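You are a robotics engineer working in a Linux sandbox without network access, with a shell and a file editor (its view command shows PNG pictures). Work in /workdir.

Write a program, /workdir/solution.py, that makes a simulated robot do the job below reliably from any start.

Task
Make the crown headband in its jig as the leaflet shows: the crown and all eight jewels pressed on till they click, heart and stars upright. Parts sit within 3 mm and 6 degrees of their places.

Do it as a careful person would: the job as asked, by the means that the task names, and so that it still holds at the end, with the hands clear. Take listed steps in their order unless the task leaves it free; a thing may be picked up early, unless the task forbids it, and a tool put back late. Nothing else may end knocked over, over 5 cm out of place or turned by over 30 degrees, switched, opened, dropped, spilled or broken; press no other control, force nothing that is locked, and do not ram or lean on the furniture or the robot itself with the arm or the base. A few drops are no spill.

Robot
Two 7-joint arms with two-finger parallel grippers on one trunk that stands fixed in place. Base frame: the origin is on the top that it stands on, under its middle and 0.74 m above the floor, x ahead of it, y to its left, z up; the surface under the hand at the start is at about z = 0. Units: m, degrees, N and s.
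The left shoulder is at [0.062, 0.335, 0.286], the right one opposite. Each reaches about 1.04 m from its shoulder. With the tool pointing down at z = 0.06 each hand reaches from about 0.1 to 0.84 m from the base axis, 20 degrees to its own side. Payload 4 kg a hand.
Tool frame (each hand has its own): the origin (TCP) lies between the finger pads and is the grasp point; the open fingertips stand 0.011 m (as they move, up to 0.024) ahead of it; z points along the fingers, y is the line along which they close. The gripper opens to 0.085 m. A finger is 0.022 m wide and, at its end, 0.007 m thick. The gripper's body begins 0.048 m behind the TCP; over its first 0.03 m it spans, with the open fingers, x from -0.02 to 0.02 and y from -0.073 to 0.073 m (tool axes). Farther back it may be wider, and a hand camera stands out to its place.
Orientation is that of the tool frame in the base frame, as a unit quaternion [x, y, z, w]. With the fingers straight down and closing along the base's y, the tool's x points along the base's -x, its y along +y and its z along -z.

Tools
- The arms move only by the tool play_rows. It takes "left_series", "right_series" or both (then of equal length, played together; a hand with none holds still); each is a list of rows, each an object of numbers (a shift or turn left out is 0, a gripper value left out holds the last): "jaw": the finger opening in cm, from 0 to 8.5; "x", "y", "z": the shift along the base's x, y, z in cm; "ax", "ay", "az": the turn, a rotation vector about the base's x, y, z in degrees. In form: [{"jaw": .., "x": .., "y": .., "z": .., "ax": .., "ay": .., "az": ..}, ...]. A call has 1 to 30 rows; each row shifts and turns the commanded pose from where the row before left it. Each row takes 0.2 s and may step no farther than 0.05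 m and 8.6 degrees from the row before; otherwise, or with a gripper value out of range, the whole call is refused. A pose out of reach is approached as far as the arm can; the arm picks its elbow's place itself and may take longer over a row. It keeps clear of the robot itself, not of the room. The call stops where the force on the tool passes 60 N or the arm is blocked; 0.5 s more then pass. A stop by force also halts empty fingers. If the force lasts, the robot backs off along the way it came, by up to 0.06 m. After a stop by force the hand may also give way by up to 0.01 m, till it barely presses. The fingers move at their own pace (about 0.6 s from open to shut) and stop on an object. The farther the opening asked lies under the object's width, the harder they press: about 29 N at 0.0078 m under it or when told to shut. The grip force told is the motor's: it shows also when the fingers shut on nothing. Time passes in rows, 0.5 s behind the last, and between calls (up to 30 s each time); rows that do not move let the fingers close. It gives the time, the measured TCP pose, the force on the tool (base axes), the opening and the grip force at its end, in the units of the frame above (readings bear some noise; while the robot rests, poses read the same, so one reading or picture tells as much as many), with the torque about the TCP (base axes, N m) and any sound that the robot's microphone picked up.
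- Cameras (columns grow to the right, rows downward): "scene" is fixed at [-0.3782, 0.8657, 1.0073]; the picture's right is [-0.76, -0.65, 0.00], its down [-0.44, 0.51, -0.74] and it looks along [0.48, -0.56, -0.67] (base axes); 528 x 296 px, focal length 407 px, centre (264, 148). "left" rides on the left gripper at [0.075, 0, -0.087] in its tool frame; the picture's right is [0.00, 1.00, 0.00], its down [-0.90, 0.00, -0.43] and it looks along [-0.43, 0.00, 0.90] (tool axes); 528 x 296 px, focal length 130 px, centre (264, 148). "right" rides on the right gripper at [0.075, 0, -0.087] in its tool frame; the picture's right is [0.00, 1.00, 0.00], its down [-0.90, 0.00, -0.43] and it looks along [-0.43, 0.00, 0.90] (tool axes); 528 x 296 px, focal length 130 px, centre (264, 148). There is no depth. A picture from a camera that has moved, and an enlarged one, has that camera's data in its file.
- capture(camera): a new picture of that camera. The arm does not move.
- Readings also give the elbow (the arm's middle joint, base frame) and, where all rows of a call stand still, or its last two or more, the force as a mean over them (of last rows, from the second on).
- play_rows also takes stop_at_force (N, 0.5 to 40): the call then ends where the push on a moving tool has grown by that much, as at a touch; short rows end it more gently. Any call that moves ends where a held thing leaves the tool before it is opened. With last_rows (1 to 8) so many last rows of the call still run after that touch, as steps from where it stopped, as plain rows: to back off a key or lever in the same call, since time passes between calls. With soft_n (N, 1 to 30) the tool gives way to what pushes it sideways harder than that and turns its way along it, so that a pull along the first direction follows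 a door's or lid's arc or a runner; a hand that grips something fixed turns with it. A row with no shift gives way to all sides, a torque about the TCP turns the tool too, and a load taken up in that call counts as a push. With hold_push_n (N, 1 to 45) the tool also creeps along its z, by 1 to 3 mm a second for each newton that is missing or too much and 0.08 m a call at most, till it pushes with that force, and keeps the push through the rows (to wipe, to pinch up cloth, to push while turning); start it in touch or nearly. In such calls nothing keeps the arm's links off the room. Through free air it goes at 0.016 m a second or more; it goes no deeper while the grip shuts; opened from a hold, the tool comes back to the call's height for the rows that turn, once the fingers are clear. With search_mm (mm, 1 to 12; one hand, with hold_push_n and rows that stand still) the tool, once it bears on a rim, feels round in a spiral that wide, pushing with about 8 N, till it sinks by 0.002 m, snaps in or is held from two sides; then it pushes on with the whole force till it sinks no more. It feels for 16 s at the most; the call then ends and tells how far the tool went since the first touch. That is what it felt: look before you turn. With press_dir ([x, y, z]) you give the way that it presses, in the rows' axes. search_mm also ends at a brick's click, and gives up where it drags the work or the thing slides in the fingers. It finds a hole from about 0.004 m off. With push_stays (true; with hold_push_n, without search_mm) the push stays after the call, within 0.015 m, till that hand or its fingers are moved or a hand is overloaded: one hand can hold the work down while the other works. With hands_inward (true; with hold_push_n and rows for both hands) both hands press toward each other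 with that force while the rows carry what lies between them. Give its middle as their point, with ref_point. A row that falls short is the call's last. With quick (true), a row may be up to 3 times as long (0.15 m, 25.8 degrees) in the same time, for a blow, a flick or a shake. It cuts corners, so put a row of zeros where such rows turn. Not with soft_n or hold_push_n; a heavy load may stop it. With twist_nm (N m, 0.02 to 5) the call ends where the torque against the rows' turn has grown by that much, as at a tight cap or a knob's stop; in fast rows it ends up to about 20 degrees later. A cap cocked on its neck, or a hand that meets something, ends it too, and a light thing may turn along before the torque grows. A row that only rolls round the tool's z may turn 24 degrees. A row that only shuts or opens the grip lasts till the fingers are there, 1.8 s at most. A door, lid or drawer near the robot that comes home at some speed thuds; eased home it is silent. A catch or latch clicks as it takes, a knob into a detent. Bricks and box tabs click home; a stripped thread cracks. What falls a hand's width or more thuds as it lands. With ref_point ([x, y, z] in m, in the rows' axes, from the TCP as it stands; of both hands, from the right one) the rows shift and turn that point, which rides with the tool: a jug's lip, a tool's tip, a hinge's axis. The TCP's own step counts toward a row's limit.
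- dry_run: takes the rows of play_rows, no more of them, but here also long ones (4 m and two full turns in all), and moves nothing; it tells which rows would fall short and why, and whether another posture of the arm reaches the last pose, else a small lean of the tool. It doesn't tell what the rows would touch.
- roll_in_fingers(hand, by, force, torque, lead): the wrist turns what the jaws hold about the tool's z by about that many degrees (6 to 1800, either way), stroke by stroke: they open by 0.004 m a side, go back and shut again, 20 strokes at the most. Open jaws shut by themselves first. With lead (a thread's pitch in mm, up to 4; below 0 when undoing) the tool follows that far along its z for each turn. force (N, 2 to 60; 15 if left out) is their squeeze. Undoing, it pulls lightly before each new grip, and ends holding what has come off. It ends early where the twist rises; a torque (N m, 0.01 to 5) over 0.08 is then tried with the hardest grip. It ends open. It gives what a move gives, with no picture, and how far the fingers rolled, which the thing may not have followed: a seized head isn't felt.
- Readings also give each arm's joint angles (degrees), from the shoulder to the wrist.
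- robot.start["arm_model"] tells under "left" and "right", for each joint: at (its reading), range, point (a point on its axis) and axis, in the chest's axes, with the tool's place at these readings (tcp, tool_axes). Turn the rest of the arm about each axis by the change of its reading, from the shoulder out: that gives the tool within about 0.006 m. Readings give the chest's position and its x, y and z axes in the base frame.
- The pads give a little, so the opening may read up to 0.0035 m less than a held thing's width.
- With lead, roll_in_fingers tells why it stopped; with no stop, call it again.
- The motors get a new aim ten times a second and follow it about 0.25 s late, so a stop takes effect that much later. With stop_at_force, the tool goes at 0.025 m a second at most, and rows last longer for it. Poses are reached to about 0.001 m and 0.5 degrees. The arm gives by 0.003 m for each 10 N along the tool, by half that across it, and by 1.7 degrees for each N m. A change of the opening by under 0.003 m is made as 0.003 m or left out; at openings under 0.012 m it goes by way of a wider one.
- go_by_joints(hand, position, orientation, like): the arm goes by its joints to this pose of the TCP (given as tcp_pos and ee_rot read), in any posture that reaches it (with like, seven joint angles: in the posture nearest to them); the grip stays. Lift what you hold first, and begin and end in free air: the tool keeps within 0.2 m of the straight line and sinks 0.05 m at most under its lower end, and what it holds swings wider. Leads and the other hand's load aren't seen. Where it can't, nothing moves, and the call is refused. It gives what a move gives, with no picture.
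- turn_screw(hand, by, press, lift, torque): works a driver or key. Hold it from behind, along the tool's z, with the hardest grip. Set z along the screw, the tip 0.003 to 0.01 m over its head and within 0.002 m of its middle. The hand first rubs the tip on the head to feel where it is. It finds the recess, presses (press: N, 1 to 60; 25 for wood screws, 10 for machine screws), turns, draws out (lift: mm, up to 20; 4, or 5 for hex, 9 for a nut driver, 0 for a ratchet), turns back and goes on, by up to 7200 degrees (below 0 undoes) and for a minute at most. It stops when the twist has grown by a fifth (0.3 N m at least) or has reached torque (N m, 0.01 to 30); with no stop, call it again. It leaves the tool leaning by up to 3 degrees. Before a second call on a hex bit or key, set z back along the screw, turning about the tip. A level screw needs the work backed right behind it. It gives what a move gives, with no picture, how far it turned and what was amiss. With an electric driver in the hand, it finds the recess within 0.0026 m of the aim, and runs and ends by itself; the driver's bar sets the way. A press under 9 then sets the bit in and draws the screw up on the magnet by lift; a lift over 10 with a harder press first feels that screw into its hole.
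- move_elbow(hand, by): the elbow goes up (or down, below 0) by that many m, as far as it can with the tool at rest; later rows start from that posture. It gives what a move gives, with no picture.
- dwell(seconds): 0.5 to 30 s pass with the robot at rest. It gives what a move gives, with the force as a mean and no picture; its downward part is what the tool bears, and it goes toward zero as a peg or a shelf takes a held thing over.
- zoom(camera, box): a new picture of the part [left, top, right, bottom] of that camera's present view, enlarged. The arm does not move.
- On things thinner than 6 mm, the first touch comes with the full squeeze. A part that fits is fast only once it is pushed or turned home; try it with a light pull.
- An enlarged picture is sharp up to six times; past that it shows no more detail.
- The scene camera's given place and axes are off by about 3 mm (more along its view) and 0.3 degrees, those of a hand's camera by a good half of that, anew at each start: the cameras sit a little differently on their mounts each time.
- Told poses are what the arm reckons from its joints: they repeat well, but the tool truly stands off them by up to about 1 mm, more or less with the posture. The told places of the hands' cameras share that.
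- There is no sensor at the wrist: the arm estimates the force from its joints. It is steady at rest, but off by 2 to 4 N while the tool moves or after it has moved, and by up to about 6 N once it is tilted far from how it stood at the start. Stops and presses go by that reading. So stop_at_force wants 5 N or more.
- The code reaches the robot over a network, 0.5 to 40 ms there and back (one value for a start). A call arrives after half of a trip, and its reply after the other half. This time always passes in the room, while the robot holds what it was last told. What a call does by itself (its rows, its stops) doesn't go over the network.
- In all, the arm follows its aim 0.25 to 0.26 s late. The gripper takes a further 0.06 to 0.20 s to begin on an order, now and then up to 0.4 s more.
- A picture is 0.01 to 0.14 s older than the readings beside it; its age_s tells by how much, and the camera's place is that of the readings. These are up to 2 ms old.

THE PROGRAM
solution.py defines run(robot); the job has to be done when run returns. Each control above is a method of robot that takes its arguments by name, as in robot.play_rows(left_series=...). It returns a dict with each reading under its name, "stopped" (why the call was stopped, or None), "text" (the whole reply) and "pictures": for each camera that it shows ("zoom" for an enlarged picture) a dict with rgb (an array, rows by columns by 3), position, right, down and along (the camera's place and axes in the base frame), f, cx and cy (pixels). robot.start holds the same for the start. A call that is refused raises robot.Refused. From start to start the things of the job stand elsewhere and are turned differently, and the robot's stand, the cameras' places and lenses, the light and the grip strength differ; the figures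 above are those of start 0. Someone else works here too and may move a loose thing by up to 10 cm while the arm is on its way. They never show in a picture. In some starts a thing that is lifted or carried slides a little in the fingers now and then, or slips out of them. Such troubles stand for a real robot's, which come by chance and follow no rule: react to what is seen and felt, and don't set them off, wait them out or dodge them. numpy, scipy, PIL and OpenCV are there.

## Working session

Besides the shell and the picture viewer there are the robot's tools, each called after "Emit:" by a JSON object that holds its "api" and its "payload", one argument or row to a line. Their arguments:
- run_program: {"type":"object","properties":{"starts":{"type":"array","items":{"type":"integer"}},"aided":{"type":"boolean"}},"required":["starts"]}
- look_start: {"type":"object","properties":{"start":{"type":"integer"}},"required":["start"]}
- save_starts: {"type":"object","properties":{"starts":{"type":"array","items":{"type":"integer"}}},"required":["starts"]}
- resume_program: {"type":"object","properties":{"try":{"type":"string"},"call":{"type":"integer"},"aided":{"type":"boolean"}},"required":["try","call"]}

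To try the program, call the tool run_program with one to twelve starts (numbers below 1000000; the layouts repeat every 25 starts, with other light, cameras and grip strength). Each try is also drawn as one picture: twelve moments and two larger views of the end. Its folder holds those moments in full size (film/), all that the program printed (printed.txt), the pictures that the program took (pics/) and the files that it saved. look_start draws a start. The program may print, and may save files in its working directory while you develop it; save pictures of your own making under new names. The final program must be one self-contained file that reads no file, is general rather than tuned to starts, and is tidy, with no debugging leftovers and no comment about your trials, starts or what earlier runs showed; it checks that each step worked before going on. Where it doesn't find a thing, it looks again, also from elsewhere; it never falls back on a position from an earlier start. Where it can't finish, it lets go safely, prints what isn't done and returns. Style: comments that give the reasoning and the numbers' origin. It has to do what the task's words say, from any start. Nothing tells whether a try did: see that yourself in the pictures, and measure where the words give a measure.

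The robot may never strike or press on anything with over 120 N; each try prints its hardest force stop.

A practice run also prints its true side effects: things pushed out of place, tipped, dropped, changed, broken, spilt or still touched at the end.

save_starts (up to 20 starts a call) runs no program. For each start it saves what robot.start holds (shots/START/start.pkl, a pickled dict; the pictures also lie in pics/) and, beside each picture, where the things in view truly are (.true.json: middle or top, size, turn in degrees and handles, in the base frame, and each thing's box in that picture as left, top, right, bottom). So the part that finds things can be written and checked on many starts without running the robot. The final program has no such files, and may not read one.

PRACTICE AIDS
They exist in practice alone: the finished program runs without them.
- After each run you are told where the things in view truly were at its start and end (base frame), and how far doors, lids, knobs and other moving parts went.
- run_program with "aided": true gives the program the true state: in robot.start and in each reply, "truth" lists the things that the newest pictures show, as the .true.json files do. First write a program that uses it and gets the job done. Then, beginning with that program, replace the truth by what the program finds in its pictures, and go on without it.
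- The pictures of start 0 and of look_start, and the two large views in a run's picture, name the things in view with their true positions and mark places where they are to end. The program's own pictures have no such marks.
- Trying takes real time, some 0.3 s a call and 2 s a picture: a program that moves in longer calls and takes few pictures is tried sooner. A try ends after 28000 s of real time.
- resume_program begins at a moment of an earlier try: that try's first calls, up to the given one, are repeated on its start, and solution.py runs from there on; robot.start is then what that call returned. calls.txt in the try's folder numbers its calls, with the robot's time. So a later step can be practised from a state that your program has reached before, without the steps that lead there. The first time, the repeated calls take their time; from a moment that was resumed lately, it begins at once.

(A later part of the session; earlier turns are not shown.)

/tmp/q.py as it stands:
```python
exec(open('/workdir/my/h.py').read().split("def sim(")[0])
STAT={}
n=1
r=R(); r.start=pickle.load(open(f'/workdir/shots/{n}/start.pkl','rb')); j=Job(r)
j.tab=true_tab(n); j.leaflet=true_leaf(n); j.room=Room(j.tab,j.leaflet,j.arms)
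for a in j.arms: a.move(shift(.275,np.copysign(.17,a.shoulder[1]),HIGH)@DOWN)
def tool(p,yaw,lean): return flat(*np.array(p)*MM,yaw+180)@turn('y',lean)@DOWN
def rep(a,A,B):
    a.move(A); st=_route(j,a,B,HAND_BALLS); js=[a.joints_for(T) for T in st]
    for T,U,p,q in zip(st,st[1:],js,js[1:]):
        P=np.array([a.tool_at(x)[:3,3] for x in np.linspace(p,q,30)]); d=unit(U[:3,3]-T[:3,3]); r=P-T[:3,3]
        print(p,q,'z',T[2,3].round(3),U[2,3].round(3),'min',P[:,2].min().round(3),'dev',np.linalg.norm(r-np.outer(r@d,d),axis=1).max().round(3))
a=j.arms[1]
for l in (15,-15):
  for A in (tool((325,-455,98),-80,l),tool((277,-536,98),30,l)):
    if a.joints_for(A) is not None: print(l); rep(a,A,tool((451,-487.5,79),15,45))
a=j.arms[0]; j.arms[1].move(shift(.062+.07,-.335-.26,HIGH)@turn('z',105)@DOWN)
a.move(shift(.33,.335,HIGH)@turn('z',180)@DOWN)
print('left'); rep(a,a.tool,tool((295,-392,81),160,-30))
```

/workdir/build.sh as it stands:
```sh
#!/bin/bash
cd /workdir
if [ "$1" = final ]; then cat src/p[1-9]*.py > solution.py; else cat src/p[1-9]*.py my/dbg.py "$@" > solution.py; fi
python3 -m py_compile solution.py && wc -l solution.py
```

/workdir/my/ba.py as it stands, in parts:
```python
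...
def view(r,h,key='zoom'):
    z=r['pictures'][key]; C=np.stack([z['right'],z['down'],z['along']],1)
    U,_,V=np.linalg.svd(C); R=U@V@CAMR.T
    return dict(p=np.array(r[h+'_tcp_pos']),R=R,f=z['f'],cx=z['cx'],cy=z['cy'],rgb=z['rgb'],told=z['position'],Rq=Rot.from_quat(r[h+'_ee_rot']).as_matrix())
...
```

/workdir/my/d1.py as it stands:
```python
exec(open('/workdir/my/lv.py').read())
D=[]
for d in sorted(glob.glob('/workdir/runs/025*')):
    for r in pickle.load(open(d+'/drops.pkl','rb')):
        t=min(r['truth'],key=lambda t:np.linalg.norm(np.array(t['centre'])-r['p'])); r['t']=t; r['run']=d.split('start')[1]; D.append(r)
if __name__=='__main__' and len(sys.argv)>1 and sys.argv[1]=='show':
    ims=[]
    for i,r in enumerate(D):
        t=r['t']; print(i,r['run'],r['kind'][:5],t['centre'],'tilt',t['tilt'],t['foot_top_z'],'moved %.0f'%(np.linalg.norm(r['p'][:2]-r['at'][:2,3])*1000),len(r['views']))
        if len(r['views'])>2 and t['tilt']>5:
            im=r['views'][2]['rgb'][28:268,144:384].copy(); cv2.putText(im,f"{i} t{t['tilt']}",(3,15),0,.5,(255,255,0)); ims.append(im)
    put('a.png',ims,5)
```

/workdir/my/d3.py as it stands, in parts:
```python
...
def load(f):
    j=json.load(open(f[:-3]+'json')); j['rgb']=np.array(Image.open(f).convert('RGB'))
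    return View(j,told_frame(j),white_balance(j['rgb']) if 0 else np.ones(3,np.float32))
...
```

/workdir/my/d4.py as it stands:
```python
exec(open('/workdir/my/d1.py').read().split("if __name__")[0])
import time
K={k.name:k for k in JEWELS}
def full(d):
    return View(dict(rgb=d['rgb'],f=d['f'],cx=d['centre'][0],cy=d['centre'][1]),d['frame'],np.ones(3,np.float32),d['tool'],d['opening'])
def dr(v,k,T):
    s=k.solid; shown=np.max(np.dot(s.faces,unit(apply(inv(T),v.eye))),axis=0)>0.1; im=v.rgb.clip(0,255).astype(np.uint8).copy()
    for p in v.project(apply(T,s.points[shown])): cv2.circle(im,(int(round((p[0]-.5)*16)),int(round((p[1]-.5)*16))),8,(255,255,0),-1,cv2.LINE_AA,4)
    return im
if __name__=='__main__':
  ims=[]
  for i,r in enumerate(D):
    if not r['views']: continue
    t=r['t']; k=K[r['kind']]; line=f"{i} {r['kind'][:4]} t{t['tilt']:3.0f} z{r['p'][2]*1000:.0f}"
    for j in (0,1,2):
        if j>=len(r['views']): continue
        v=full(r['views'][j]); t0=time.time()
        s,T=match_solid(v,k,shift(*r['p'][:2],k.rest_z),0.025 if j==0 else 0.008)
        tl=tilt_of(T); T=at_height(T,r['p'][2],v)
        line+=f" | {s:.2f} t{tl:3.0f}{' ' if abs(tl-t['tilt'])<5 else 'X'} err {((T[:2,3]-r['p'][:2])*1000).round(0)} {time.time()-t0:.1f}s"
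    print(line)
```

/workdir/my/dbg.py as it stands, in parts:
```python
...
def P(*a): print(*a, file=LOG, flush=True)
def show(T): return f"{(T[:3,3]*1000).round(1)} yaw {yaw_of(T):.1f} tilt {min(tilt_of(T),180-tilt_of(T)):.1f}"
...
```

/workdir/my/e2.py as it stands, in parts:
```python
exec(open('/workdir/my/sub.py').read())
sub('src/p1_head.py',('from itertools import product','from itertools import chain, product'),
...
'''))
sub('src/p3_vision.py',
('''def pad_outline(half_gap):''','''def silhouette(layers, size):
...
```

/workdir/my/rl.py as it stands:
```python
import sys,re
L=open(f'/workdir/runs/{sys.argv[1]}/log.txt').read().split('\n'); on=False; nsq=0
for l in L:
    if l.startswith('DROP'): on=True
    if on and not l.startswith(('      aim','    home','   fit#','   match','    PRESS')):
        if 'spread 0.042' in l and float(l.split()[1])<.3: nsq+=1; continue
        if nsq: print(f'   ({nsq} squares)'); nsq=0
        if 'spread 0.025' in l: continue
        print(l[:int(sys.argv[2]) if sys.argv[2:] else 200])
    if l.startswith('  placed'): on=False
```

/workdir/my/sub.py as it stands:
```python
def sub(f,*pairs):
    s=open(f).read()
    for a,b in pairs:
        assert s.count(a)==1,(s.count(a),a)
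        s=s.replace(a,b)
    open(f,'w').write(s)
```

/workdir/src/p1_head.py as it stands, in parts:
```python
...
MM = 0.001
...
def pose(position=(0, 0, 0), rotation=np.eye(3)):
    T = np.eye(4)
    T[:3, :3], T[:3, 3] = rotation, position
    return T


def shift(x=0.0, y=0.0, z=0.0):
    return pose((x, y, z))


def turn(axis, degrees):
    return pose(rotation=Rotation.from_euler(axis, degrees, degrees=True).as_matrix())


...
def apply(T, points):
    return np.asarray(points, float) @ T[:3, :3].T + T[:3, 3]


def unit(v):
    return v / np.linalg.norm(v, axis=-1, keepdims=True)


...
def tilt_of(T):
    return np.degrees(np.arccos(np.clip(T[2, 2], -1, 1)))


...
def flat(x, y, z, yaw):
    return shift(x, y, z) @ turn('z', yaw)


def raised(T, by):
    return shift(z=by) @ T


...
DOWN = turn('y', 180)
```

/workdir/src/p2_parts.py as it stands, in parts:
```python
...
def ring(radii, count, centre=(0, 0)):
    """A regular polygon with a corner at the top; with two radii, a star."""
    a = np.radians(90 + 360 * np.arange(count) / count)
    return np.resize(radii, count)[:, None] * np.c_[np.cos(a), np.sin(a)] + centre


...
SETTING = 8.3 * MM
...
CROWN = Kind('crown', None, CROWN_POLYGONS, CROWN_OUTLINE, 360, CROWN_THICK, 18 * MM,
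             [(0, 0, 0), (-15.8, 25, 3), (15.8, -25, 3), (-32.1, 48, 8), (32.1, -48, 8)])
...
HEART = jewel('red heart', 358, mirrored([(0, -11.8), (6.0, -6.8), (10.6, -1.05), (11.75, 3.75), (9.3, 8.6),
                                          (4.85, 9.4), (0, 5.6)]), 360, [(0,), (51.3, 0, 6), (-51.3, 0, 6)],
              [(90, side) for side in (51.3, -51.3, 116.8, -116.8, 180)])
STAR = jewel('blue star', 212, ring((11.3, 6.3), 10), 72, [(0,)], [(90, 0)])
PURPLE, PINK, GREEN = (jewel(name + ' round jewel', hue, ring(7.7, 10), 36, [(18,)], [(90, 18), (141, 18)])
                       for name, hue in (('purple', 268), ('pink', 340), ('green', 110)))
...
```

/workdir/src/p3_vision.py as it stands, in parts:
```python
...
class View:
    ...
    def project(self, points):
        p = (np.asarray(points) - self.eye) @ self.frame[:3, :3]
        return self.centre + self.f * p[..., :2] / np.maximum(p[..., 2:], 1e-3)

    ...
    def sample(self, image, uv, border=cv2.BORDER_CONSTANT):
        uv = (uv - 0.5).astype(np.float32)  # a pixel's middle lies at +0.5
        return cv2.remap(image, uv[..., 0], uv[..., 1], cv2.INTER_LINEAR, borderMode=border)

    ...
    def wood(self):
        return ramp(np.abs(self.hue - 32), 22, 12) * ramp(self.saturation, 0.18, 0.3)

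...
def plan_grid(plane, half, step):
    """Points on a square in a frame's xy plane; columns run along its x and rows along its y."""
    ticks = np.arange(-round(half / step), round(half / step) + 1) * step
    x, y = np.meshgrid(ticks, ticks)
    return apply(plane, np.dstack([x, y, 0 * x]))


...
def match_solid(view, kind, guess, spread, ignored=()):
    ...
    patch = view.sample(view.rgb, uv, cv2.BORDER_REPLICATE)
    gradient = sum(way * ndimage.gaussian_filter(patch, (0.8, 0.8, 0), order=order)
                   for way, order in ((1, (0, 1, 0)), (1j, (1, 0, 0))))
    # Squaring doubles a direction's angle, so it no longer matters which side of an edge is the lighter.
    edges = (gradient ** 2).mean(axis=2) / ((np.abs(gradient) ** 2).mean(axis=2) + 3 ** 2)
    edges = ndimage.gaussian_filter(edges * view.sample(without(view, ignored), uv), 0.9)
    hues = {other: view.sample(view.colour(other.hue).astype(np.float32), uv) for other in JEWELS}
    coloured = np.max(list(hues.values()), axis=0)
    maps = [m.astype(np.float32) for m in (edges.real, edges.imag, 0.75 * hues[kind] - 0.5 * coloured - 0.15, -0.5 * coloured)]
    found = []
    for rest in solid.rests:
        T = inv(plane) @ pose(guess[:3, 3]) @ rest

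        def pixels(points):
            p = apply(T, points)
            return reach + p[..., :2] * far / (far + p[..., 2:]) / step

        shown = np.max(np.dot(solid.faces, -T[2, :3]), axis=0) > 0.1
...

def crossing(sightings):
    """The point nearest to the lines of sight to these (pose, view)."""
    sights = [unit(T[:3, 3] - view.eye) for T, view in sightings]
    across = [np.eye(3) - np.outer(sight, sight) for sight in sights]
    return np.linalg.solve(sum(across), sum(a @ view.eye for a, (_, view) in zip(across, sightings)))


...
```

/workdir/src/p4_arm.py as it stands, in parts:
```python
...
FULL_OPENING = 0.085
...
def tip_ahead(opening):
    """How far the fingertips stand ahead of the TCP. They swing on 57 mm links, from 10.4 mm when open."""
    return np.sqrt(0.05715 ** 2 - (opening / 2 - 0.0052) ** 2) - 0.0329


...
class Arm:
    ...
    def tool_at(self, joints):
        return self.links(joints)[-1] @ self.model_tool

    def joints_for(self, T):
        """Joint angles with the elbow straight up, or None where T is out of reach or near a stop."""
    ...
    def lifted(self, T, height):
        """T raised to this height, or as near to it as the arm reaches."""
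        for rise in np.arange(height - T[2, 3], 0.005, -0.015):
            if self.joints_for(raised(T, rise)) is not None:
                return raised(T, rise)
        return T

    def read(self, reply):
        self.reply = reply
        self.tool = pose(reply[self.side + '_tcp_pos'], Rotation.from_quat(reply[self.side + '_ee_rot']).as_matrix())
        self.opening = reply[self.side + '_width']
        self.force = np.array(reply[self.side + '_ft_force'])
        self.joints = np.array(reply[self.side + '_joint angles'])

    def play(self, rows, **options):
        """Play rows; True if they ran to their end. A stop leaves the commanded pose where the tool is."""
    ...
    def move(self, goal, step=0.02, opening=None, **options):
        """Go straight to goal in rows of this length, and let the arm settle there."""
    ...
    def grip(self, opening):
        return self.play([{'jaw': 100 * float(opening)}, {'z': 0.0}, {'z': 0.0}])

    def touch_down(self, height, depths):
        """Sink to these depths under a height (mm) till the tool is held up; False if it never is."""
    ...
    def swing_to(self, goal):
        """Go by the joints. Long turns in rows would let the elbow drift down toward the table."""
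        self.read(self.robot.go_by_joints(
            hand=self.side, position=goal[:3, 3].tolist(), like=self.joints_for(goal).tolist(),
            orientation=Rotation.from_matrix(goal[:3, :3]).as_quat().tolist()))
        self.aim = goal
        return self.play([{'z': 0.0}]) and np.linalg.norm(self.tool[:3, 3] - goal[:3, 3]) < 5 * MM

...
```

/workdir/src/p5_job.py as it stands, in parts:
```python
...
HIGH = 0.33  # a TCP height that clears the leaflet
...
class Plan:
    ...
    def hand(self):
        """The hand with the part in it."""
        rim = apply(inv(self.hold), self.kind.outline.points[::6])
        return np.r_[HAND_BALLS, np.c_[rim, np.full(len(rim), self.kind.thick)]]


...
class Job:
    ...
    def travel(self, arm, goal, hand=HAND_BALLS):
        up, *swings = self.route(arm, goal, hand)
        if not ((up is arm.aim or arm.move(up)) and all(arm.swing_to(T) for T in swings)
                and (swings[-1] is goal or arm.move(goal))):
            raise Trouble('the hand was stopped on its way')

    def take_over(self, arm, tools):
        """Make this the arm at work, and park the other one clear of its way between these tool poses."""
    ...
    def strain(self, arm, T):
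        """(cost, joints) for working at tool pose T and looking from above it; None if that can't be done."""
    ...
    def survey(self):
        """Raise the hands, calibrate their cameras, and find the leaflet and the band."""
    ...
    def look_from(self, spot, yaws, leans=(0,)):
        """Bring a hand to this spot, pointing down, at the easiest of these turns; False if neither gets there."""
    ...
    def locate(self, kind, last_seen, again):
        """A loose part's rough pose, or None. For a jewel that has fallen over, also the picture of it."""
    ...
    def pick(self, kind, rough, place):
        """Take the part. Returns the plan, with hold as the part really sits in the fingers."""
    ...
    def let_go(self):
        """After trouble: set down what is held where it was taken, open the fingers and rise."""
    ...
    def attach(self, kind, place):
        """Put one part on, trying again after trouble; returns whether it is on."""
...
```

```bash
cd /workdir && python3 my/rl.py 026_start23 150 | grep  "tipping\|tipped\|TROUBLE\|TRUTH after" | head -40; cat > /tmp/q2.py <<'EOF'
exec(open('/tmp/q.py').read().split("a=j.arms[1]\n")[0].replace('n=1\n','n=23\n'))
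a=j.arms[0]; j.arms[1].move(shift(.062+.07,-.335-.26,HIGH)@turn('z',105)@DOWN)
for y1 in (96,):
    A=tool((343,-462,96),y1,-30); print(a.joints_for(A))
    rep(a,A,tool((332.8,-476.3,72),-75,58))
EOF
python3 /tmp/q2.py
```

```text
 TROUBLE place Trouble('the hand was stopped on its way') t=120.9
  tipping left w 21.1 take [ 342.9 -461.9   31.5] yaw 96.0 tilt 30.0 down [ 332.8 -476.3   17.1] yaw -75.0 tilt 58.0
 TROUBLE tip_up Refused('it found no way there; nothing moved') t=183.2
  TRUTH after [((0.343, -0.474, 0.075), 179)]
  tipping left w 21.1 take [ 341.8 -462.4   31.5] yaw 96.0 tilt 30.0 down [ 332.8 -476.3   17.1] yaw -75.0 tilt 58.0
 TROUBLE tip_up Refused('it found no way there; nothing moved') t=256.9
  TRUTH after [((0.343, -0.474, 0.075), 179)]
  tipping left w 21.1 take [ 341.6 -460.5   30. ] yaw -84.0 tilt 45.0 down [ 207.6 -280.3   36.4] yaw 75.0 tilt 30.0
 TROUBLE tip_up Trouble('the hand was stopped on its way') t=331.5
  TRUTH after [((0.342, -0.568, 0.01), 180)]
  tipping right w 21.6 take [ 353.4 -562.6   30. ] yaw -141.0 tilt 45.0 down [ 349.9 -493.    22.8] yaw -0.0 tilt 30.0
  tipped part [ 341.5 -569.8   11.8] yaw 39.0 tilt 0.0 held 21.8 t=407.6
  TRUTH after [((0.317, -0.489, 0.01), 180)]
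  tipping left w 21.1 take [ 315.8 -475.2   30. ] yaw -84.0 tilt 45.0 down [ 207.6 -280.3   36.4] yaw 75.0 tilt 30.0
  tipped part [ 318.  -489.2   12.2] yaw 96.0 tilt 0.0 held 21.5 t=474.2
  TRUTH after [((0.211, -0.294, 0.026), 90)]
  tipping left w 21.7 take [ 200.6 -299.3   35.1] yaw -110.0 tilt 0.0 down [ 330.6 -479.1   20.5] yaw -75.0 tilt 58.0
  tipped part [ 209.5 -290.5   26.9] yaw 70.0 tilt 0.0 held 22.6 t=549.1
  TRUTH after [((0.335, -0.489, 0.01), 0)]
 TROUBLE place Trouble('the hand was stopped on its way') t=693.4
 TROUBLE place Trouble('the hand was stopped on its way') t=900.9
  tipping right w 15.4 take [ 224.  -381.    32.2] yaw -30.0 tilt 30.0 down [ 214.5 -292.8   37.7] yaw -0.0 tilt 30.0
  tipped part [ 216.4 -377.    19.1] yaw 150.0 tilt 0.0 held 15.5 t=947.5
  TRUTH after [((0.202, -0.292, 0.025), 90)]
  tipping left w 15.4 take [ 200.1 -290.    35.8] yaw 180.0 tilt 15.0 down [ 280.7 -510.1   20.5] yaw -120.0 tilt 58.0
  tipped part [ 204.4 -292.6   25.5] yaw 0.0 tilt 0.0 held 15.5 t=1003.6
  TRUTH after [((0.275, -0.52, 0.01), 0)]
 TROUBLE place Trouble('the hand was stopped on its way') t=1084.8
  tipping left w 14.6 take [ 344.1 -370.5   31.7] yaw 84.0 tilt 30.0 down [ 267.3 -506.4   17.1] yaw -75.0 tilt 58.0
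 TROUBLE tip_up Refused('it found no way there; nothing moved') t=1128.0
  TRUTH after [((0.231, -0.185, 0.033), 0), ((0.342, -0.382, 0.072), 178)]
  tipping left w 14.6 take [ 332.9 -377.9   31.7] yaw 156.0 tilt 30.0 down [ 324.3 -522.6   16.8] yaw -105.0 tilt 58.0
  tipped part [ 342.1 -382.4    8.2] yaw -24.0 tilt 0.0 held 14.8 t=1202.8
  TRUTH after [((0.231, -0.185, 0.033), 0), ((0.32, -0.542, 0.011), 90)]
  tipping right w 15.4 take [ 317.2 -550.8   32.2] yaw 70.0 tilt 30.0 down [ 272.3 -536.3   24. ] yaw -90.0 tilt 30.0
  tipped part [ 320.4 -540.7   11.3] yaw -110.0 tilt 0.0 held 15.5 t=1267.6
  TRUTH after [((0.273, -0.527, 0.01), 0)]
[  67.3    67.42    0.     37.94  -11.47   46.27 -157.45]
[  67.3    67.42    0.     37.94  -11.47   46.27 -157.45] [ 69.65  64.15   0.    73.72  16.27 -16.38 -12.81] z 0.096 0.072 min 0.067 dev 0.044
```

```bash
cd /workdir && grep -n '!!' runs/026_start23/log.txt | cut -c1-260; cat > my/probe.py <<'EOF'

def run(robot):
    job = Job(robot); job.survey()
    def tool(p, yaw, lean): return flat(*np.array(p) * MM, yaw + 180) @ turn('y', lean) @ DOWN
    def go(a, T):
        q0, q = a.joints.copy(), a.joints_for(T)
        if q is None: P('  unreachable'); return False
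        try: ok = a.swing_to(T); P('  ok', ok, q0, '->', q, 'got', a.joints); return True
        except robot.Refused as e: P('  REFUSED', q0, '->', q); return False
    a = job.arms[0]; A = tool((343, -462, 96), 96, -30); B = tool((332.8, -476.3, 72), -75, 58)
    job.take_over(a, [A, B]); P('other', job.arms[1].joints, show(job.arms[1].tool))
    job.travel(a, A)
    for name, dz, b in (('same', 0, B), ('high', 0.04, B), ('high2', 0.1, B), ('l45', 0, tool((332.8, -476.3, 72), -75, 45)), ('l30', 0, tool((332.8, -476.3, 72), -75, 30)), ('y105', 0, tool((332.8, -476.3, 72), -105, 58)), ('y45', 0, tool((332.8, -476.3, 72), -45, 58))):
        P(name); go(a, raised(A, dz))
        if go(a, raised(b, dz)): go(a, raised(A, dz))
    P('halves'); go(a, A); q = np.linspace(a.joints, a.joints_for(B), 5)
    for x in q[1:]:
        T = a.tool_at(x)
        try:
            r = robot.go_by_joints(hand=a.side, position=T[:3, 3].tolist(), like=x.tolist(), orientation=Rotation.from_matrix(T[:3, :3]).as_quat().tolist()); a.read(r); a.aim = T; P('  ok', x, a.joints)
        except robot.Refused as e: P('  REFUSED', x, e)
    job.travel(a, shift(0.33, 0.1, HIGH) @ turn('z', 180) @ DOWN)
    a = job.arms[1]; A = tool((277, -536, 98), 30, -15); B = tool((451, -487.5, 79), 15, 45)
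    job.take_over(a, [A, B]); job.travel(a, A)
    for name, dz, b in (('same', 0.02, B), ('high', 0.06, B), ('l30', 0.02, tool((451, -487.5, 79), 15, 30))):
        P(name); go(a, raised(A, dz))
        if go(a, raised(b, dz)): go(a, raised(A, dz))
EOF
./build.sh my/probe.py
```

```text
86:   !! swing 330.8 [0.3213, -0.4388, 0.0953] ['stopped (left hand): the held thing left the tool; the commanded pose is now the measured one']
1717 solution.py
```

Emit:
{"api": "run_program", "payload": {
  "starts": [23],
  "aided": true
}}

```text
start 23: the program ran to its end; ended at 217 s after 77 calls; force stops 0; side effects: none; picture: runs/027_start23/film.png
truly, at the start (base frame, m): gold crown middle [0.177, -0.107, 0.007], turned 50.0 degrees; red heart jewel middle [0.337, -0.495, 0.01], turned 6.0 degrees; blue star jewel middle [0.306, -0.43, 0.01], turned -5.0 degrees; blue star jewel middle [0.369, -0.557, 0.01], turned -39.0 degrees; green round jewel middle [0.273, -0.525, 0.01], turned -19.0 degrees; pink round jewel middle [0.384, -0.51, 0.01], turned -10.0 degrees; purple round jewel middle [0.353, -0.447, 0.01], turned -19.0 degrees; pink round jewel middle [0.321, -0.541, 0.01], turned 1.0 degrees; green round jewel middle [0.4, -0.463, 0.01], turned -19.0 degrees; leaflet middle [0.494, -0.12, 0.133], turned -53.0 degrees; jewel tray middle [0.337, -0.494, 0.005], turned -19.0 degrees
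truly, at the end (base frame, m): gold crown middle [0.177, -0.107, 0.007], turned 50.0 degrees; red heart jewel middle [0.337, -0.495, 0.01], turned 6.0 degrees; blue star jewel middle [0.306, -0.43, 0.01], turned -5.0 degrees; blue star jewel middle [0.369, -0.557, 0.01], turned -39.0 degrees; green round jewel middle [0.273, -0.525, 0.01], turned -19.0 degrees; pink round jewel middle [0.384, -0.51, 0.01], turned -10.0 degrees; purple round jewel middle [0.353, -0.447, 0.01], turned -19.0 degrees; pink round jewel middle [0.321, -0.541, 0.01], turned 1.0 degrees; green round jewel middle [0.4, -0.463, 0.01], turned -19.0 degrees; jewel tray middle [0.337, -0.494, 0.005], turned -19.0 degrees; pink headband middle [0.211, -0.284, 0.016], turned -45.0 degrees; leaflet middle [0.494, -0.12, 0.133], turned -53.0 degrees
```

```bash
cd /workdir && cut -c1-230 runs/027_start23/log.txt
```

```text
survey leaflet [ 416.7 -176.7    0. ] yaw -54.0 tilt 0.0 tab [ 252. -237.   20.] yaw -42.0 tilt 0.0 mounts ['[ 0.96  0.98 -0.36] [-0.07 -0.23  0.08]', '[ 0.43  2.04 -3.62] [-0.02 -0.   -0.02]']
other [-60.4  -5.1   0.1 107.1  -0.2  78.    0.4] [ 195.  -564.   329.8] yaw -60.1 tilt 0.3
same
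  ok True [  67.5   67.2    1.1   38.5  -13.1   45.9 -156.3] -> [  67.3    67.42    0.     37.94  -11.47   46.27 -157.45] got [  67.5   67.2    1.1   38.5  -13.1   45.9 -156.3]
  ok True [  67.5   67.2    1.1   38.5  -13.1   45.9 -156.3] -> [ 69.65  64.15   0.    73.72  16.27 -16.38 -12.81] got [ 68.9  64.2  -1.2  73.8  14.8 -16.5 -10.2]
  ok True [ 68.9  64.2  -1.2  73.8  14.8 -16.5 -10.2] -> [  67.3    67.42    0.     37.94  -11.47   46.27 -157.45] got [  67.9   67.2    2.5   38.3  -14.3   46.2 -156.2]
high
  ok True [  67.9   67.2    2.5   38.3  -14.3   46.2 -156.2] -> [  67.3    65.38    0.     35.08  -10.64   51.08 -158.7 ] got [  67.4   65.3    0.5   35.3  -11.1   51.  -158.5]
  ok True [  67.4   65.3    0.5   35.3  -11.1   51.  -158.5] -> [ 69.65  60.07   0.    74.25  20.55 -13.01 -17.22] got [ 68.8  60.1  -1.5  74.3  18.3 -12.9 -13.8]
  ok True [ 68.8  60.1  -1.5  74.3  18.3 -12.9 -13.8] -> [  67.3    65.38    0.     35.08  -10.64   51.08 -158.7 ] got [  67.6   65.5    1.8   34.6  -12.8   51.7 -157.8]
high2
  unreachable
  unreachable
l45
  ok True [  67.6   65.5    1.8   34.6  -12.8   51.7 -157.8] -> [  67.3    67.42    0.     37.94  -11.47   46.27 -157.45] got [  67.5   67.5    1.4   37.6  -13.3   46.8 -156.6]
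  ok True [  67.5   67.5    1.4   37.6  -13.3   46.8 -156.6] -> [ 70.02  63.57   0.    61.85 -20.06  10.31  23.29] got [ 69.6  63.6  -0.7  62.  -18.9  10.   22.4]
  ok True [ 69.6  63.6  -0.7  62.  -18.9  10.   22.4] -> [  67.3    67.42    0.     37.94  -11.47   46.27 -157.45] got [  67.5   67.5    1.2   37.8  -13.1   46.5 -156.8]
l30
  ok True [  67.5   67.5    1.2   37.8  -13.1   46.5 -156.8] -> [  67.3    67.42    0.     37.94  -11.47   46.27 -157.45] got [  67.5   67.5    1.2   37.8  -13.1   46.5 -156.8]
  ok True [  67.5   67.5    1.2   37.8  -13.1   46.5 -156.8] -> [70.48 70.03  0.   36.5  -3.28 43.59  6.29] got [69.6 69.9 -2.7 37.2 -0.2 42.8  5.2]
  ok True [69.6 69.9 -2.7 37.2 -0.2 42.8  5.2] -> [  67.3    67.42    0.     37.94  -11.47   46.27 -157.45] got [  67.9   67.3    2.7   38.3  -15.2   46.3 -155.6]
y105
  ok True [  67.9   67.3    2.7   38.3  -15.2   46.3 -155.6] -> [  67.3    67.42    0.     37.94  -11.47   46.27 -157.45] got [  67.9   67.3    2.7   38.3  -15.2   46.3 -155.6]
  ok True [  67.9   67.3    2.7   38.3  -15.2   46.3 -155.6] -> [ 58.34  70.82   0.    55.9  -82.91  38.43 110.29] got [ 56.7  71.1  -3.6  55.8 -79.9  36.9 109.9]
  ok True [ 56.7  71.1  -3.6  55.8 -79.9  36.9 109.9] -> [  67.3    67.42    0.     37.94  -11.47   46.27 -157.45] got [  67.5   67.5    0.8   37.7  -12.2   46.6 -156.9]
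y45
  ok True [  67.5   67.5    0.8   37.7  -12.2   46.6 -156.9] -> [  67.3    67.42    0.     37.94  -11.47   46.27 -157.45] got [  67.5   67.5    0.8   37.7  -12.2   46.6 -156.9]
  REFUSED [  67.5   67.5    0.8   37.7  -12.2   46.6 -156.9] -> [  81.99   68.04    0.     63.15   95.3    30.83 -117.93]
halves
  ok True [  67.5   67.5    0.8   37.7  -12.2   46.6 -156.9] -> [  67.3    67.42    0.     37.94  -11.47   46.27 -157.45] got [  67.5   67.5    0.8   37.7  -12.2   46.6 -156.9]
  ok [  68.04   66.66    0.6    46.7    -5.08   30.85 -120.88] [  67.9   66.6    0.4   46.7   -5.2   31.  -120.8]
  ok [ 68.58  65.83   0.4   55.71   2.04  15.11 -84.85] [ 68.6  65.8   0.6  55.9   1.3  14.8 -84.4]
  ok [ 69.11  64.99   0.2   64.71   9.16  -0.64 -48.83] [ 69.3  64.9   0.6  64.8  11.5  -0.6 -51.3]
  ok [ 69.65  64.15   0.    73.72  16.27 -16.38 -12.81] [ 69.3  64.1  -0.5  73.9  16.2 -16.6 -12.2]
same
  ok True [-30.4  24.5  -0.4 125.5  21.1  39.7  42.6] -> [-30.11  21.54  -0.   124.31  19.07  43.37  45.13] got [-30.9  21.8  -1.1 124.2  19.9  43.5  44.4]
  ok True [-30.9  21.8  -1.1 124.2  19.9  43.5  44.4] -> [-50.02  35.1   -0.   138.03  71.72 -42.46  -9.25] got [-51.1  35.   -1.4 138.   71.3 -41.5  -9. ]
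  ok True [-51.1  35.   -1.4 138.   71.3 -41.5  -9. ] -> [-30.11  21.54  -0.   124.31  19.07  43.37  45.13] got [-31.3  21.6  -1.1 124.3  19.6  43.3  45. ]
high
  ok True [-31.3  21.6  -1.1 124.3  19.6  43.3  45. ] -> [-30.11  16.45  -0.   121.19  16.74  51.18  48.56] got [-30.   16.4   0.5 121.3  16.6  51.   49.2]
  ok True [-30.   16.4   0.5 121.3  16.6  51.   49.2] -> [-50.02  27.21  -0.   136.7  -98.07  40.34 157.16] got [-48.2  27.    2.4 136.7 -97.3  41.3 156.3]
  ok True [-48.2  27.    2.4 136.7 -97.3  41.3 156.3] -> [-30.11  16.45  -0.   121.19  16.74  51.18  48.56] got [-30.   16.6   0.3 121.1  16.7  51.3  48.7]
l30
  ok True [-30.   16.6   0.3 121.1  16.7  51.3  48.7] -> [-30.11  21.54  -0.   124.31  19.07  43.37  45.13] got [-29.4  21.7   1.1 124.1  18.5  43.5  45.8]
  ok True [-29.4  21.7   1.1 124.1  18.5  43.5  45.8] -> [-39.29  27.57  -0.   130.52 -82.64  24.17 132.25] got [-39.4  27.7   0.1 130.5 -82.6  24.5 132.3]
  ok True [-39.4  27.7   0.1 130.5 -82.6  24.5 132.3] -> [-30.11  21.54  -0.   124.31  19.07  43.37  45.13] got [-30.   21.5   0.8 124.3  18.4  43.2  46.2]
```

```bash
cd /workdir && cat > /tmp/q3.py <<'EOF'
exec(open('/tmp/q.py').read().split("a=j.arms[1]\n")[0].replace('n=1\n','n=23\n'))
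def ev(a,p,q):
    Ts=[a.tool_at(x) for x in np.linspace(p,q,30)]; P=np.array([T[:3,3] for T in Ts]); L=np.linspace(P[0],P[-1],30)
    print('z',P[0,2].round(3),P[-1,2].round(3),'min',P[:,2].min().round(3),'dev',np.linalg.norm(P[:,None]-L,axis=2).min(1).max().round(3),'pointwise',np.linalg.norm(P-L,axis=1).max().round(3))
a=j.arms[0]
ev(a,[67.5,67.5,.8,37.7,-12.2,46.6,-156.9],[81.99,68.04,0,63.15,95.3,30.83,-117.93])
ev(a,[67.5,67.5,.8,37.7,-12.2,46.6,-156.9],[58.34,70.82,0,55.9,-82.91,38.43,110.29])
ev(a,[67.5,67.5,.8,37.7,-12.2,46.6,-156.9],[69.65,64.15,0,73.72,16.27,-16.38,-12.81])
ev(j.arms[1],[-30,16.4,.5,121.3,16.6,51,49.2],[-50.02,27.21,0,136.7,-98.07,40.34,157.16])
j.arms[1].move(shift(.195,-.564,HIGH)@turn('z',120)@DOWN)
for z in (66,69,72,75,78):
    print(z,a.joints_for(tool((332.8,-476.3,z),-75,58))); 
rep(a,tool((343,-462,96),96,-30),tool((332.8,-476.3,80),-75,58))
rep(a,tool((344,-370,96),84,-30),tool((267.3,-506.4,78),-75,58))
EOF
python3 /tmp/q3.py
```

```text
z 0.096 0.072 min 0.053 dev 0.083 pointwise 0.086
z 0.096 0.072 min 0.07 dev 0.036 pointwise 0.042
z 0.096 0.072 min 0.067 dev 0.046 pointwise 0.046
z 0.158 0.139 min 0.128 dev 0.117 pointwise 0.12
66 [ 69.65  64.79   0.    73.57  15.82 -16.85 -12.33]
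69 [ 69.65  64.47   0.    73.65  16.04 -16.62 -12.56]
72 [ 69.65  64.15   0.    73.72  16.27 -16.38 -12.81]
75 [ 69.65  63.84   0.    73.78  16.51 -16.14 -13.06]
78 [ 69.65  63.53   0.    73.84  16.77 -15.9  -13.32]
[  67.3    67.42    0.     37.94  -11.47   46.27 -157.45] [ 69.65  63.32   0.    73.88  16.94 -15.74 -13.5 ] z 0.096 0.08 min 0.073 dev 0.044
[  61.2    56.27    0.     63.36  -27.43   38.28 -126.79] [ 76.54  64.49   0.    71.21  -5.5  -13.74   4.53] z 0.096 0.078 min 0.067 dev 0.033
```

```bash
cd /workdir && cat > my/probe.py <<'EOF'

def things(robot, side):
    tr = robot.capture(camera=side).get('truth', []); return tr['things'] if isinstance(tr, dict) else tr
def run(robot):
    job = Job(robot); job.survey()
    def near(p, name):
        c = [t for t in things(robot, job.arm.side) if name in t['name']]
        return min(c, key=lambda t: np.linalg.norm(np.subtract(t['centre'], p)[:2])) if c else None
    def drag(t, way, extra):
        p = np.array(t['centre']); job.look_from(shift(*p[:2], 0.08), range(0, 360, 30), (0, -15, 15)); a = job.arm
        a.grip(0); top = 2 * p[2] - (0.004 if p[2] > 0.0095 and t['tilt'] in (0, 180) else 0)
        home = pose((*p[:2], top), a.aim[:3, :3]) @ shift(z=-tip_ahead(0))
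        a.move(raised(home, 0.008), 0.01); f0 = a.force.copy()
        ok = a.touch_down(home[2, 3], np.arange(-4, 10, 2.0)); a.move(raised(a.aim, -extra * MM)); f1 = a.force - f0
        a.move(shift(*way) @ a.aim, 0.003); f2 = a.force - f0
        a.move(raised(a.aim, 0.06), 0.01); a.grip(FULL_OPENING)
        u = near(p, t['name']); P(t['name'], 'tilt', t['tilt'], p * 1000, 'lean', round(180 - tilt_of(a.aim)), ok, 'F', f1, f2, 'way', np.array(way) * 1000, 'moved', np.subtract(u['centre'], p) * 1000, u['tilt'], 'tray', near(p, 'tray')['centre'])
    job.look_from(job.tab @ shift(0.25, -0.06, 0.2), (90, 270))
    tray = near((0, 0, 0), 'tray'); P(tray['centre']); c = np.array(tray['centre'])
    for name, extra in (('heart', 0), ('purple', 0), ('star', 2), ('pink', -0.7)):
        t = near(c, name); way = unit(c - t['centre'] + 1e-3)[:2] * 0.018; drag(t, way, extra)
    job.attach(CROWN, None); rng = np.random.default_rng(1)
    for kind in (GREEN, STAR, HEART, PINK, PURPLE):
        try:
            plan = job.pick(kind, job.locate(kind, job.tab, 0)[0], shift(0, 0, SETTING)); a = plan.arm
            a.move(raised(a.aim, 0.05), 0.01); T = a.aim.copy(); T[:2, 3] = apply(job.tab, (0.13, rng.uniform(-0.1, 0.05), 0))[:2]
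            for lean in (25, -25, 0):
                if job.strain(a, T @ turn('y', lean)): T = T @ turn('y', lean); break
            job.travel(a, T, plan.hand()); a.play([{'jaw': 4.0, 'x': 0.3}] * 2); a.aim = a.tool; job.holding = None
            a.move(a.lifted(a.aim, 0.14), opening=FULL_OPENING); t = near(T[:3, 3], kind.name)
            w = rng.uniform(0, 6.28); drag(t, (0.02 * np.cos(w), 0.02 * np.sin(w)), 0); job.views = []; job.lost = {}
        except (Trouble, robot.Refused) as e: P('X', e); job.let_go()
EOF
./build.sh my/probe.py
```

```text
1722 solution.py
```

Emit:
{"api": "run_program", "payload": {
  "starts": [1,14],
  "aided": true
}}

```text
start 1: the program ran to its end; ended at 436 s after 371 calls; force stops 0; side effects: none; picture: runs/028_start1/film.png
truly, at the start (base frame, m): gold crown middle [0.161, -0.157, 0.008], turned 65.0 degrees; red heart jewel middle [0.414, -0.499, 0.01], turned -49.0 degrees; blue star jewel middle [0.449, -0.435, 0.01], turned -60.0 degrees; blue star jewel middle [0.382, -0.56, 0.01], turned -94.0 degrees; green round jewel middle [0.352, -0.464, 0.01], turned -74.0 degrees; pink round jewel middle [0.428, -0.546, 0.01], turned -65.0 degrees; purple round jewel middle [0.462, -0.484, 0.01], turned -74.0 degrees; pink round jewel middle [0.366, -0.512, 0.01], turned -54.0 degrees; green round jewel middle [0.476, -0.532, 0.01], turned -74.0 degrees; leaflet middle [0.544, -0.16, 0.133], turned -57.0 degrees; jewel tray middle [0.414, -0.498, 0.005], turned -74.0 degrees; pink headband middle [0.246, -0.32, 0.016], turned -45.0 degrees
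truly, at the end (base frame, m): gold crown middle [0.301, -0.265, 0.023], turned -45.0 degrees; red heart jewel middle [0.34, -0.382, 0.006], turned 123.0 degrees; blue star jewel middle [0.366, -0.401, 0.006], turned 32.0 degrees; blue star jewel middle [0.39, -0.545, 0.01], turned -94.0 degrees; green round jewel middle [0.272, -0.446, 0.007], turned 91.0 degrees; pink round jewel middle [0.437, -0.532, 0.01], turned -65.0 degrees; purple round jewel middle [0.371, -0.349, 0.006], turned 20.0 degrees; pink round jewel middle [0.456, -0.29, 0.006], turned 13.0 degrees; green round jewel middle [0.485, -0.518, 0.01], turned -74.0 degrees; pink headband middle [0.245, -0.32, 0.016], turned -46.0 degrees; jewel tray middle [0.423, -0.484, 0.005], turned -74.0 degrees; leaflet middle [0.544, -0.16, 0.133], turned -57.0 degrees
Trouble: something is in the way of the hand at the crown
Trouble: the crown has slipped in the fingers, or out of them
Trouble: something is in the way of the hand at the crown

start 14: the program crashed; ended at 278 s after 249 calls; force stops 0; side effects: none; picture: runs/028_start14/film.png
truly, at the start (base frame, m): gold crown middle [0.07, -0.114, 0.017], turned -129.0 degrees; red heart jewel middle [0.456, -0.506, 0.01], turned -41.0 degrees; blue star jewel middle [0.483, -0.439, 0.01], turned -52.0 degrees; blue star jewel middle [0.432, -0.571, 0.01], turned -86.0 degrees; green round jewel middle [0.39, -0.48, 0.01], turned -66.0 degrees; pink round jewel middle [0.476, -0.551, 0.01], turned -57.0 degrees; purple round jewel middle [0.502, -0.485, 0.01], turned -66.0 degrees; pink round jewel middle [0.41, -0.525, 0.01], turned -46.0 degrees; green round jewel middle [0.522, -0.531, 0.01], turned -66.0 degrees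; leaflet middle [0.501, -0.163, 0.133], turned -39.0 degrees; jewel tray middle [0.456, -0.505, 0.005], turned -66.0 degrees
truly, at the end (base frame, m): 
Traceback (most recent call last):
  File "solution.py", line 1721, in run
    w = rng.uniform(0, 6.28); drag(t, (0.02 * np.cos(w), 0.02 * np.sin(w)), 0); job.views = []; job.lost = {}
                              ~~~~^^^^^^^^^^^^^^^^^^^^^^^^^^^^^^^^^^^^^^^^^^^^
  File "solution.py", line 1707, in drag
    u = near(p, t['name']); P(t['name'], 'tilt', t['tilt'], p * 1000, 'lean', round(180 - tilt_of(a.aim)), ok, 'F', f1, f2, 'way', np.array(way) * 1000, 'moved', np.subtract(u['centre'], p) * 1000, u['tilt'], 'tray', near(p, 'tray')['centre'])
                                                                                                                                                                              ~^^^^^^^^^^
TypeError: 'NoneType' object is not subscriptable
```

```bash
cd /workdir && grep -h "moved\|^X\|^\[" runs/028_start*/log.txt | cut -c1-230
```

```text
[0.414, -0.498, 0.005]
red heart jewel tilt 0 [ 414. -499.   10.] lean 0 True F [-1.2  0.   4.2] [-1.  -2.5  3.8] way [3.93 7.86] moved [3. 8. 0.] 0 tray [0.415, -0.498, 0.005]
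purple round jewel tilt 0 [ 463. -484.   10.] lean 0 True F [-1.2  0.6  4.1] [2.7 1.  2.5] way [-17.32  -4.69] moved [-16.  -4.   0.] 0 tray [0.414, -0.498, 0.005]
blue star jewel tilt 0 [ 381. -560.   10.] lean 0 True F [-0.4  0.9  8.6] [-1.2 -3.6  7.3] way [ 8.54 15.82] moved [ 8. 15.  0.] 0 tray [0.422, -0.484, 0.005]
pink round jewel tilt 0 [ 374. -498.   10.] lean 0 True F [ 0.3 -0.9  3.3] [-1.8  0.   3.5] way [17.91  0.44] moved [14.  0.  0.] 0 tray [0.423, -0.484, 0.005]
green round jewel tilt 90 [ 271. -446.    7.] lean 0 True F [-1.8  1.   5.4] [-0.2 -0.4  7.7] way [19.02 -6.18] moved [1. 0. 0.] 90 tray [0.423, -0.484, 0.005]
blue star jewel tilt 90 [ 346. -381.   10.] lean 0 True F [ 0.4 -0.3  5.9] [2.2 0.  3.8] way [18.95 -6.4 ] moved [ 13. -18.  -4.] 180 tray [0.423, -0.484, 0.005]
red heart jewel tilt 90 [ 349. -383.    8.] lean 0 True F [-0.3  0.6  4.5] [-1.7 -0.1  2.4] way [-17.71   9.29] moved [-9.  1. -2.] 0 tray [0.423, -0.484, 0.005]
pink round jewel tilt 180 [ 472. -300.    6.] lean 0 True F [-1.7  0.1  3.7] [ 0.9 -0.5  2.1] way [-16.82  10.82] moved [-16.  10.   0.] 180 tray [0.423, -0.484, 0.005]
purple round jewel tilt 180 [ 356. -351.    6.] lean 0 True F [0.2 0.  4.3] [-2.6 -1.   5.3] way [19.7   3.44] moved [15.  2.  0.] 180 tray [0.423, -0.484, 0.005]
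[0.456, -0.505, 0.005]
red heart jewel tilt 0 [ 456. -506.   10.] lean 0 True F [1.2 1.  3.8] [ 0.1 -1.2  2.3] way [3.93 7.86] moved [2. 7. 0.] 0 tray [0.456, -0.505, 0.005]
purple round jewel tilt 0 [ 502. -485.   10.] lean 0 True F [ 0.1 -0.4  3.4] [1.8 1.5 2. ] way [-16.53  -6.98] moved [-16.  -7.   0.] 0 tray [0.456, -0.505, 0.005]
blue star jewel tilt 0 [ 432. -571.   10.] lean 0 True F [-0.2  1.4  7.7] [ 0.7 -3.1  7. ] way [ 6.28 16.84] moved [ 5. 15.  0.] 0 tray [0.462, -0.492, 0.005]
pink round jewel tilt 0 [ 416. -512.   10.] lean 0 True F [1.2 0.1 3. ] [-1.6  0.1  2.1] way [17.59  3.43] moved [14.  4.  0.] 0 tray [0.462, -0.492, 0.005]
green round jewel tilt 0 [ 298. -472.    6.] lean 0 True F [-1.5  0.9  5.4] [-2.7  1.5  6.5] way [19.02 -6.18] moved [17. -5.  0.] 0 tray [0.462, -0.492, 0.005]
blue star jewel tilt 180 [ 274. -453.    6.] lean 0 True F [-0.6 -1.7  4.9] [-3.8  0.6  6. ] way [18.95 -6.4 ] moved [17. -5.  0.] 180 tray [0.462, -0.492, 0.005]
X something is in the way of the hand at the red heart
```

```bash
cd /workdir && python3 - <<'EOF'
exec(open('my/sub.py').read())
sub('src/p3_vision.py',
("""    maps = [m.astype(np.float32) for m in (edges.real, edges.imag, 0.75 * hues[kind] - 0.5 * coloured - 0.15, -0.5 * coloured)]
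""","""    wood = view.sample(view.wood().astype(np.float32), uv)
    # The stone has the jewel's hue and the setting has none.
    maps = [np.float32(m) for m in (edges.real, edges.imag, 0.75 * hues[kind] - 0.5 * coloured - 0.15,
                                    -0.5 * coloured - 0.25 * wood)]
"""),
("""def crossing(sightings):""",'''def way_out(view, kind, part, room):
    """The shift that gives a jewel this much room among the edges round it, or more than it has; else None."""
    middle, own = 55, kind.radius / MM + 3
    grid = plan_grid(shift(*part[:3, 3]), middle * MM, MM)
    patch = np.log(view.sample(cv2.GaussianBlur(view.rgb, (0, 0), 1), view.project(grid), cv2.BORDER_REPLICATE) + 10)
    # Shadows and the wood's grain change by under 7 % a millimetre.
    edges = ndimage.gaussian_gradient_magnitude(patch, 0.7, axes=(0, 1)).max(axis=2) > 0.07
    edges &= np.linalg.norm(grid - part[:3, 3], axis=2) > own * MM
    free = np.minimum(ndimage.distance_transform_edt(~edges) * MM, room + 5 * MM)
    now, best, most = free[middle, middle], None, 3 * MM
    for way in np.concatenate([ring(length, 24) for length in (10, 15, 20, 25, 30)]):
        path = free[tuple(np.linspace(middle, middle + way[::-1], 15).round().astype(int).T)]
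        if now < room and path.min() > kind.radius and path[-1] - now > most:
            best, most = shift(*way * MM), path[-1] - now + 0.5 * MM
    return best


def crossing(sightings):'''))
EOF
cat > my/d6.py <<'EOF'
exec(open('/workdir/my/d4.py').read().split("if __name__")[0])
ims=[]
L=[(full(r['views'][0]),K[r['kind']],shift(*r['p'])) for r in D if r['views']][:34]
for run,ids in (('026_start16',(22,29,37)),('026_start1',(128,254,262,38,95))):
    F=pickle.load(open(f'/workdir/runs/{run}/fits.pkl','rb'))
    L+=[(full(F[i][2][0]),K[F[i][1]],F[i+1][6]) for i in ids]
for v,k,part in L[int(sys.argv[1]):int(sys.argv[2])]:
    grid=plan_grid(shift(*part[:3,3]),.055,MM); im=v.sample(cv2.GaussianBlur(v.rgb,(0,0),1),v.project(grid),cv2.BORDER_REPLICATE)
    e=ndimage.gaussian_gradient_magnitude(np.log(im+10),.7,axes=(0,1)).max(axis=2)
    im=im.clip(0,255).astype(np.uint8); im[e>.07]=(0,255,255); im=cv2.resize(im,None,fx=2,fy=2)
    for rm,col in((14,(255,128,0)),(9,(255,0,0))):
        w=way_out(v,k,part,k.radius+rm*MM)
        if w is not None: cv2.arrowedLine(im,(111,111),(int(111+w[0,3]*2000),int(111+w[1,3]*2000)),col,2)
    ims.append(im)
put('a.png',ims,6)
EOF
python3 my/d6.py 0 42; OMP_NUM_THREADS=1 python3 my/d4.py | cut -d'|' -f1,3 | awk '{printf "%s  ", $0; if (NR%2==0) print ""}'
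```

```text
0 red  t180 z10 | 0.68 t180  err [-2. -0.] 1.9s   1 blue t180 z6 | 0.69 t180  err [3. 0.] 0.4s   
3 purp t  0 z10 | 0.62 t  0  err [-1. -0.] 0.6s   4 pink t  0 z6 | 0.70 t  0  err [0. 1.] 0.6s   
6 gree t180 z6 | 0.63 t180  err [-0.  1.] 0.5s   7 gree t180 z10 | 0.54 t180  err [-1. -1.] 0.6s   
8 red  t  0 z10 | 0.63 t  0  err [1. 0.] 1.9s   9 blue t180 z6 | 0.55 t180  err [ 1. -0.] 0.4s   
10 purp t  0 z26 | 0.41 t  0  err [1. 0.] 0.5s   11 pink t141 z11 | 0.45 t141  err [3. 1.] 0.5s   
13 gree t 90 z25 | 0.46 t 90  err [ 2. -2.] 0.5s   14 red  t  0 z6 | 0.74 t  0  err [1. 1.] 1.9s   
16 blue t180 z6 | 0.54 t180  err [2. 1.] 0.4s   17 purp t 90 z7 | 0.44 t 90  err [1. 2.] 0.5s   
18 pink t  0 z6 | 0.68 t  0  err [ 0. -0.] 0.6s   19 pink t 90 z7 | 0.48 t 90  err [-1. -2.] 0.5s   
20 gree t 90 z7 | 0.59 t 90  err [2. 0.] 0.5s   21 gree t 90 z7 | 0.43 t 90  err [1. 0.] 0.5s   
22 blue t180 z6 | 0.47 t180  err [-2.  0.] 0.4s   23 blue t180 z6 | 0.64 t180  err [2. 0.] 0.4s   
24 purp t180 z6 | 0.40 t141X err [-3.  2.] 0.5s   25 pink t  0 z24 | 0.36 t  0  err [-0.  0.] 0.5s   
26 pink t180 z6 | 0.60 t180  err [-1.  0.] 0.6s   27 gree t  0 z10 | 0.66 t  0  err [1. 0.] 0.6s   
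28 gree t180 z10 | 0.69 t180  err [0. 1.] 0.6s   29 red  t 24 z11 | 0.47 t  0X err [-2. -1.] 1.9s   
30 blue t  0 z33 | 0.43 t  0  err [0. 0.] 0.4s   31 blue t180 z10 | 0.54 t180  err [-0. -2.] 0.4s   
34 gree t  0 z10 | 0.58 t  0  err [ 0. -1.] 0.5s   36 blue t  0 z6 | 0.55 t  0  err [ 1. -0.] 0.4s   
37 purp t180 z6 | 0.48 t180  err [-0. -0.] 0.6s   39 gree t141 z11 | 0.41 t141  err [-2.  1.] 0.6s   
40 gree t  0 z6 | 0.65 t  0  err [-1. -2.] 0.6s   Traceback (most recent call last):
  File "/workdir/my/d6.py", line 1, in <module>
    exec(open('/workdir/my/d4.py').read().split("if __name__")[0])
    ~~~~^^^^^^^^^^^^^^^^^^^^^^^^^^^^^^^^^^^^^^^^^^^^^^^^^^^^^^^^^^
  File "<string>", line 1
    exec(open('/workdir/my/d1.py').read().split("
                                                ^
SyntaxError: unterminated string literal (detected at line 1)
```

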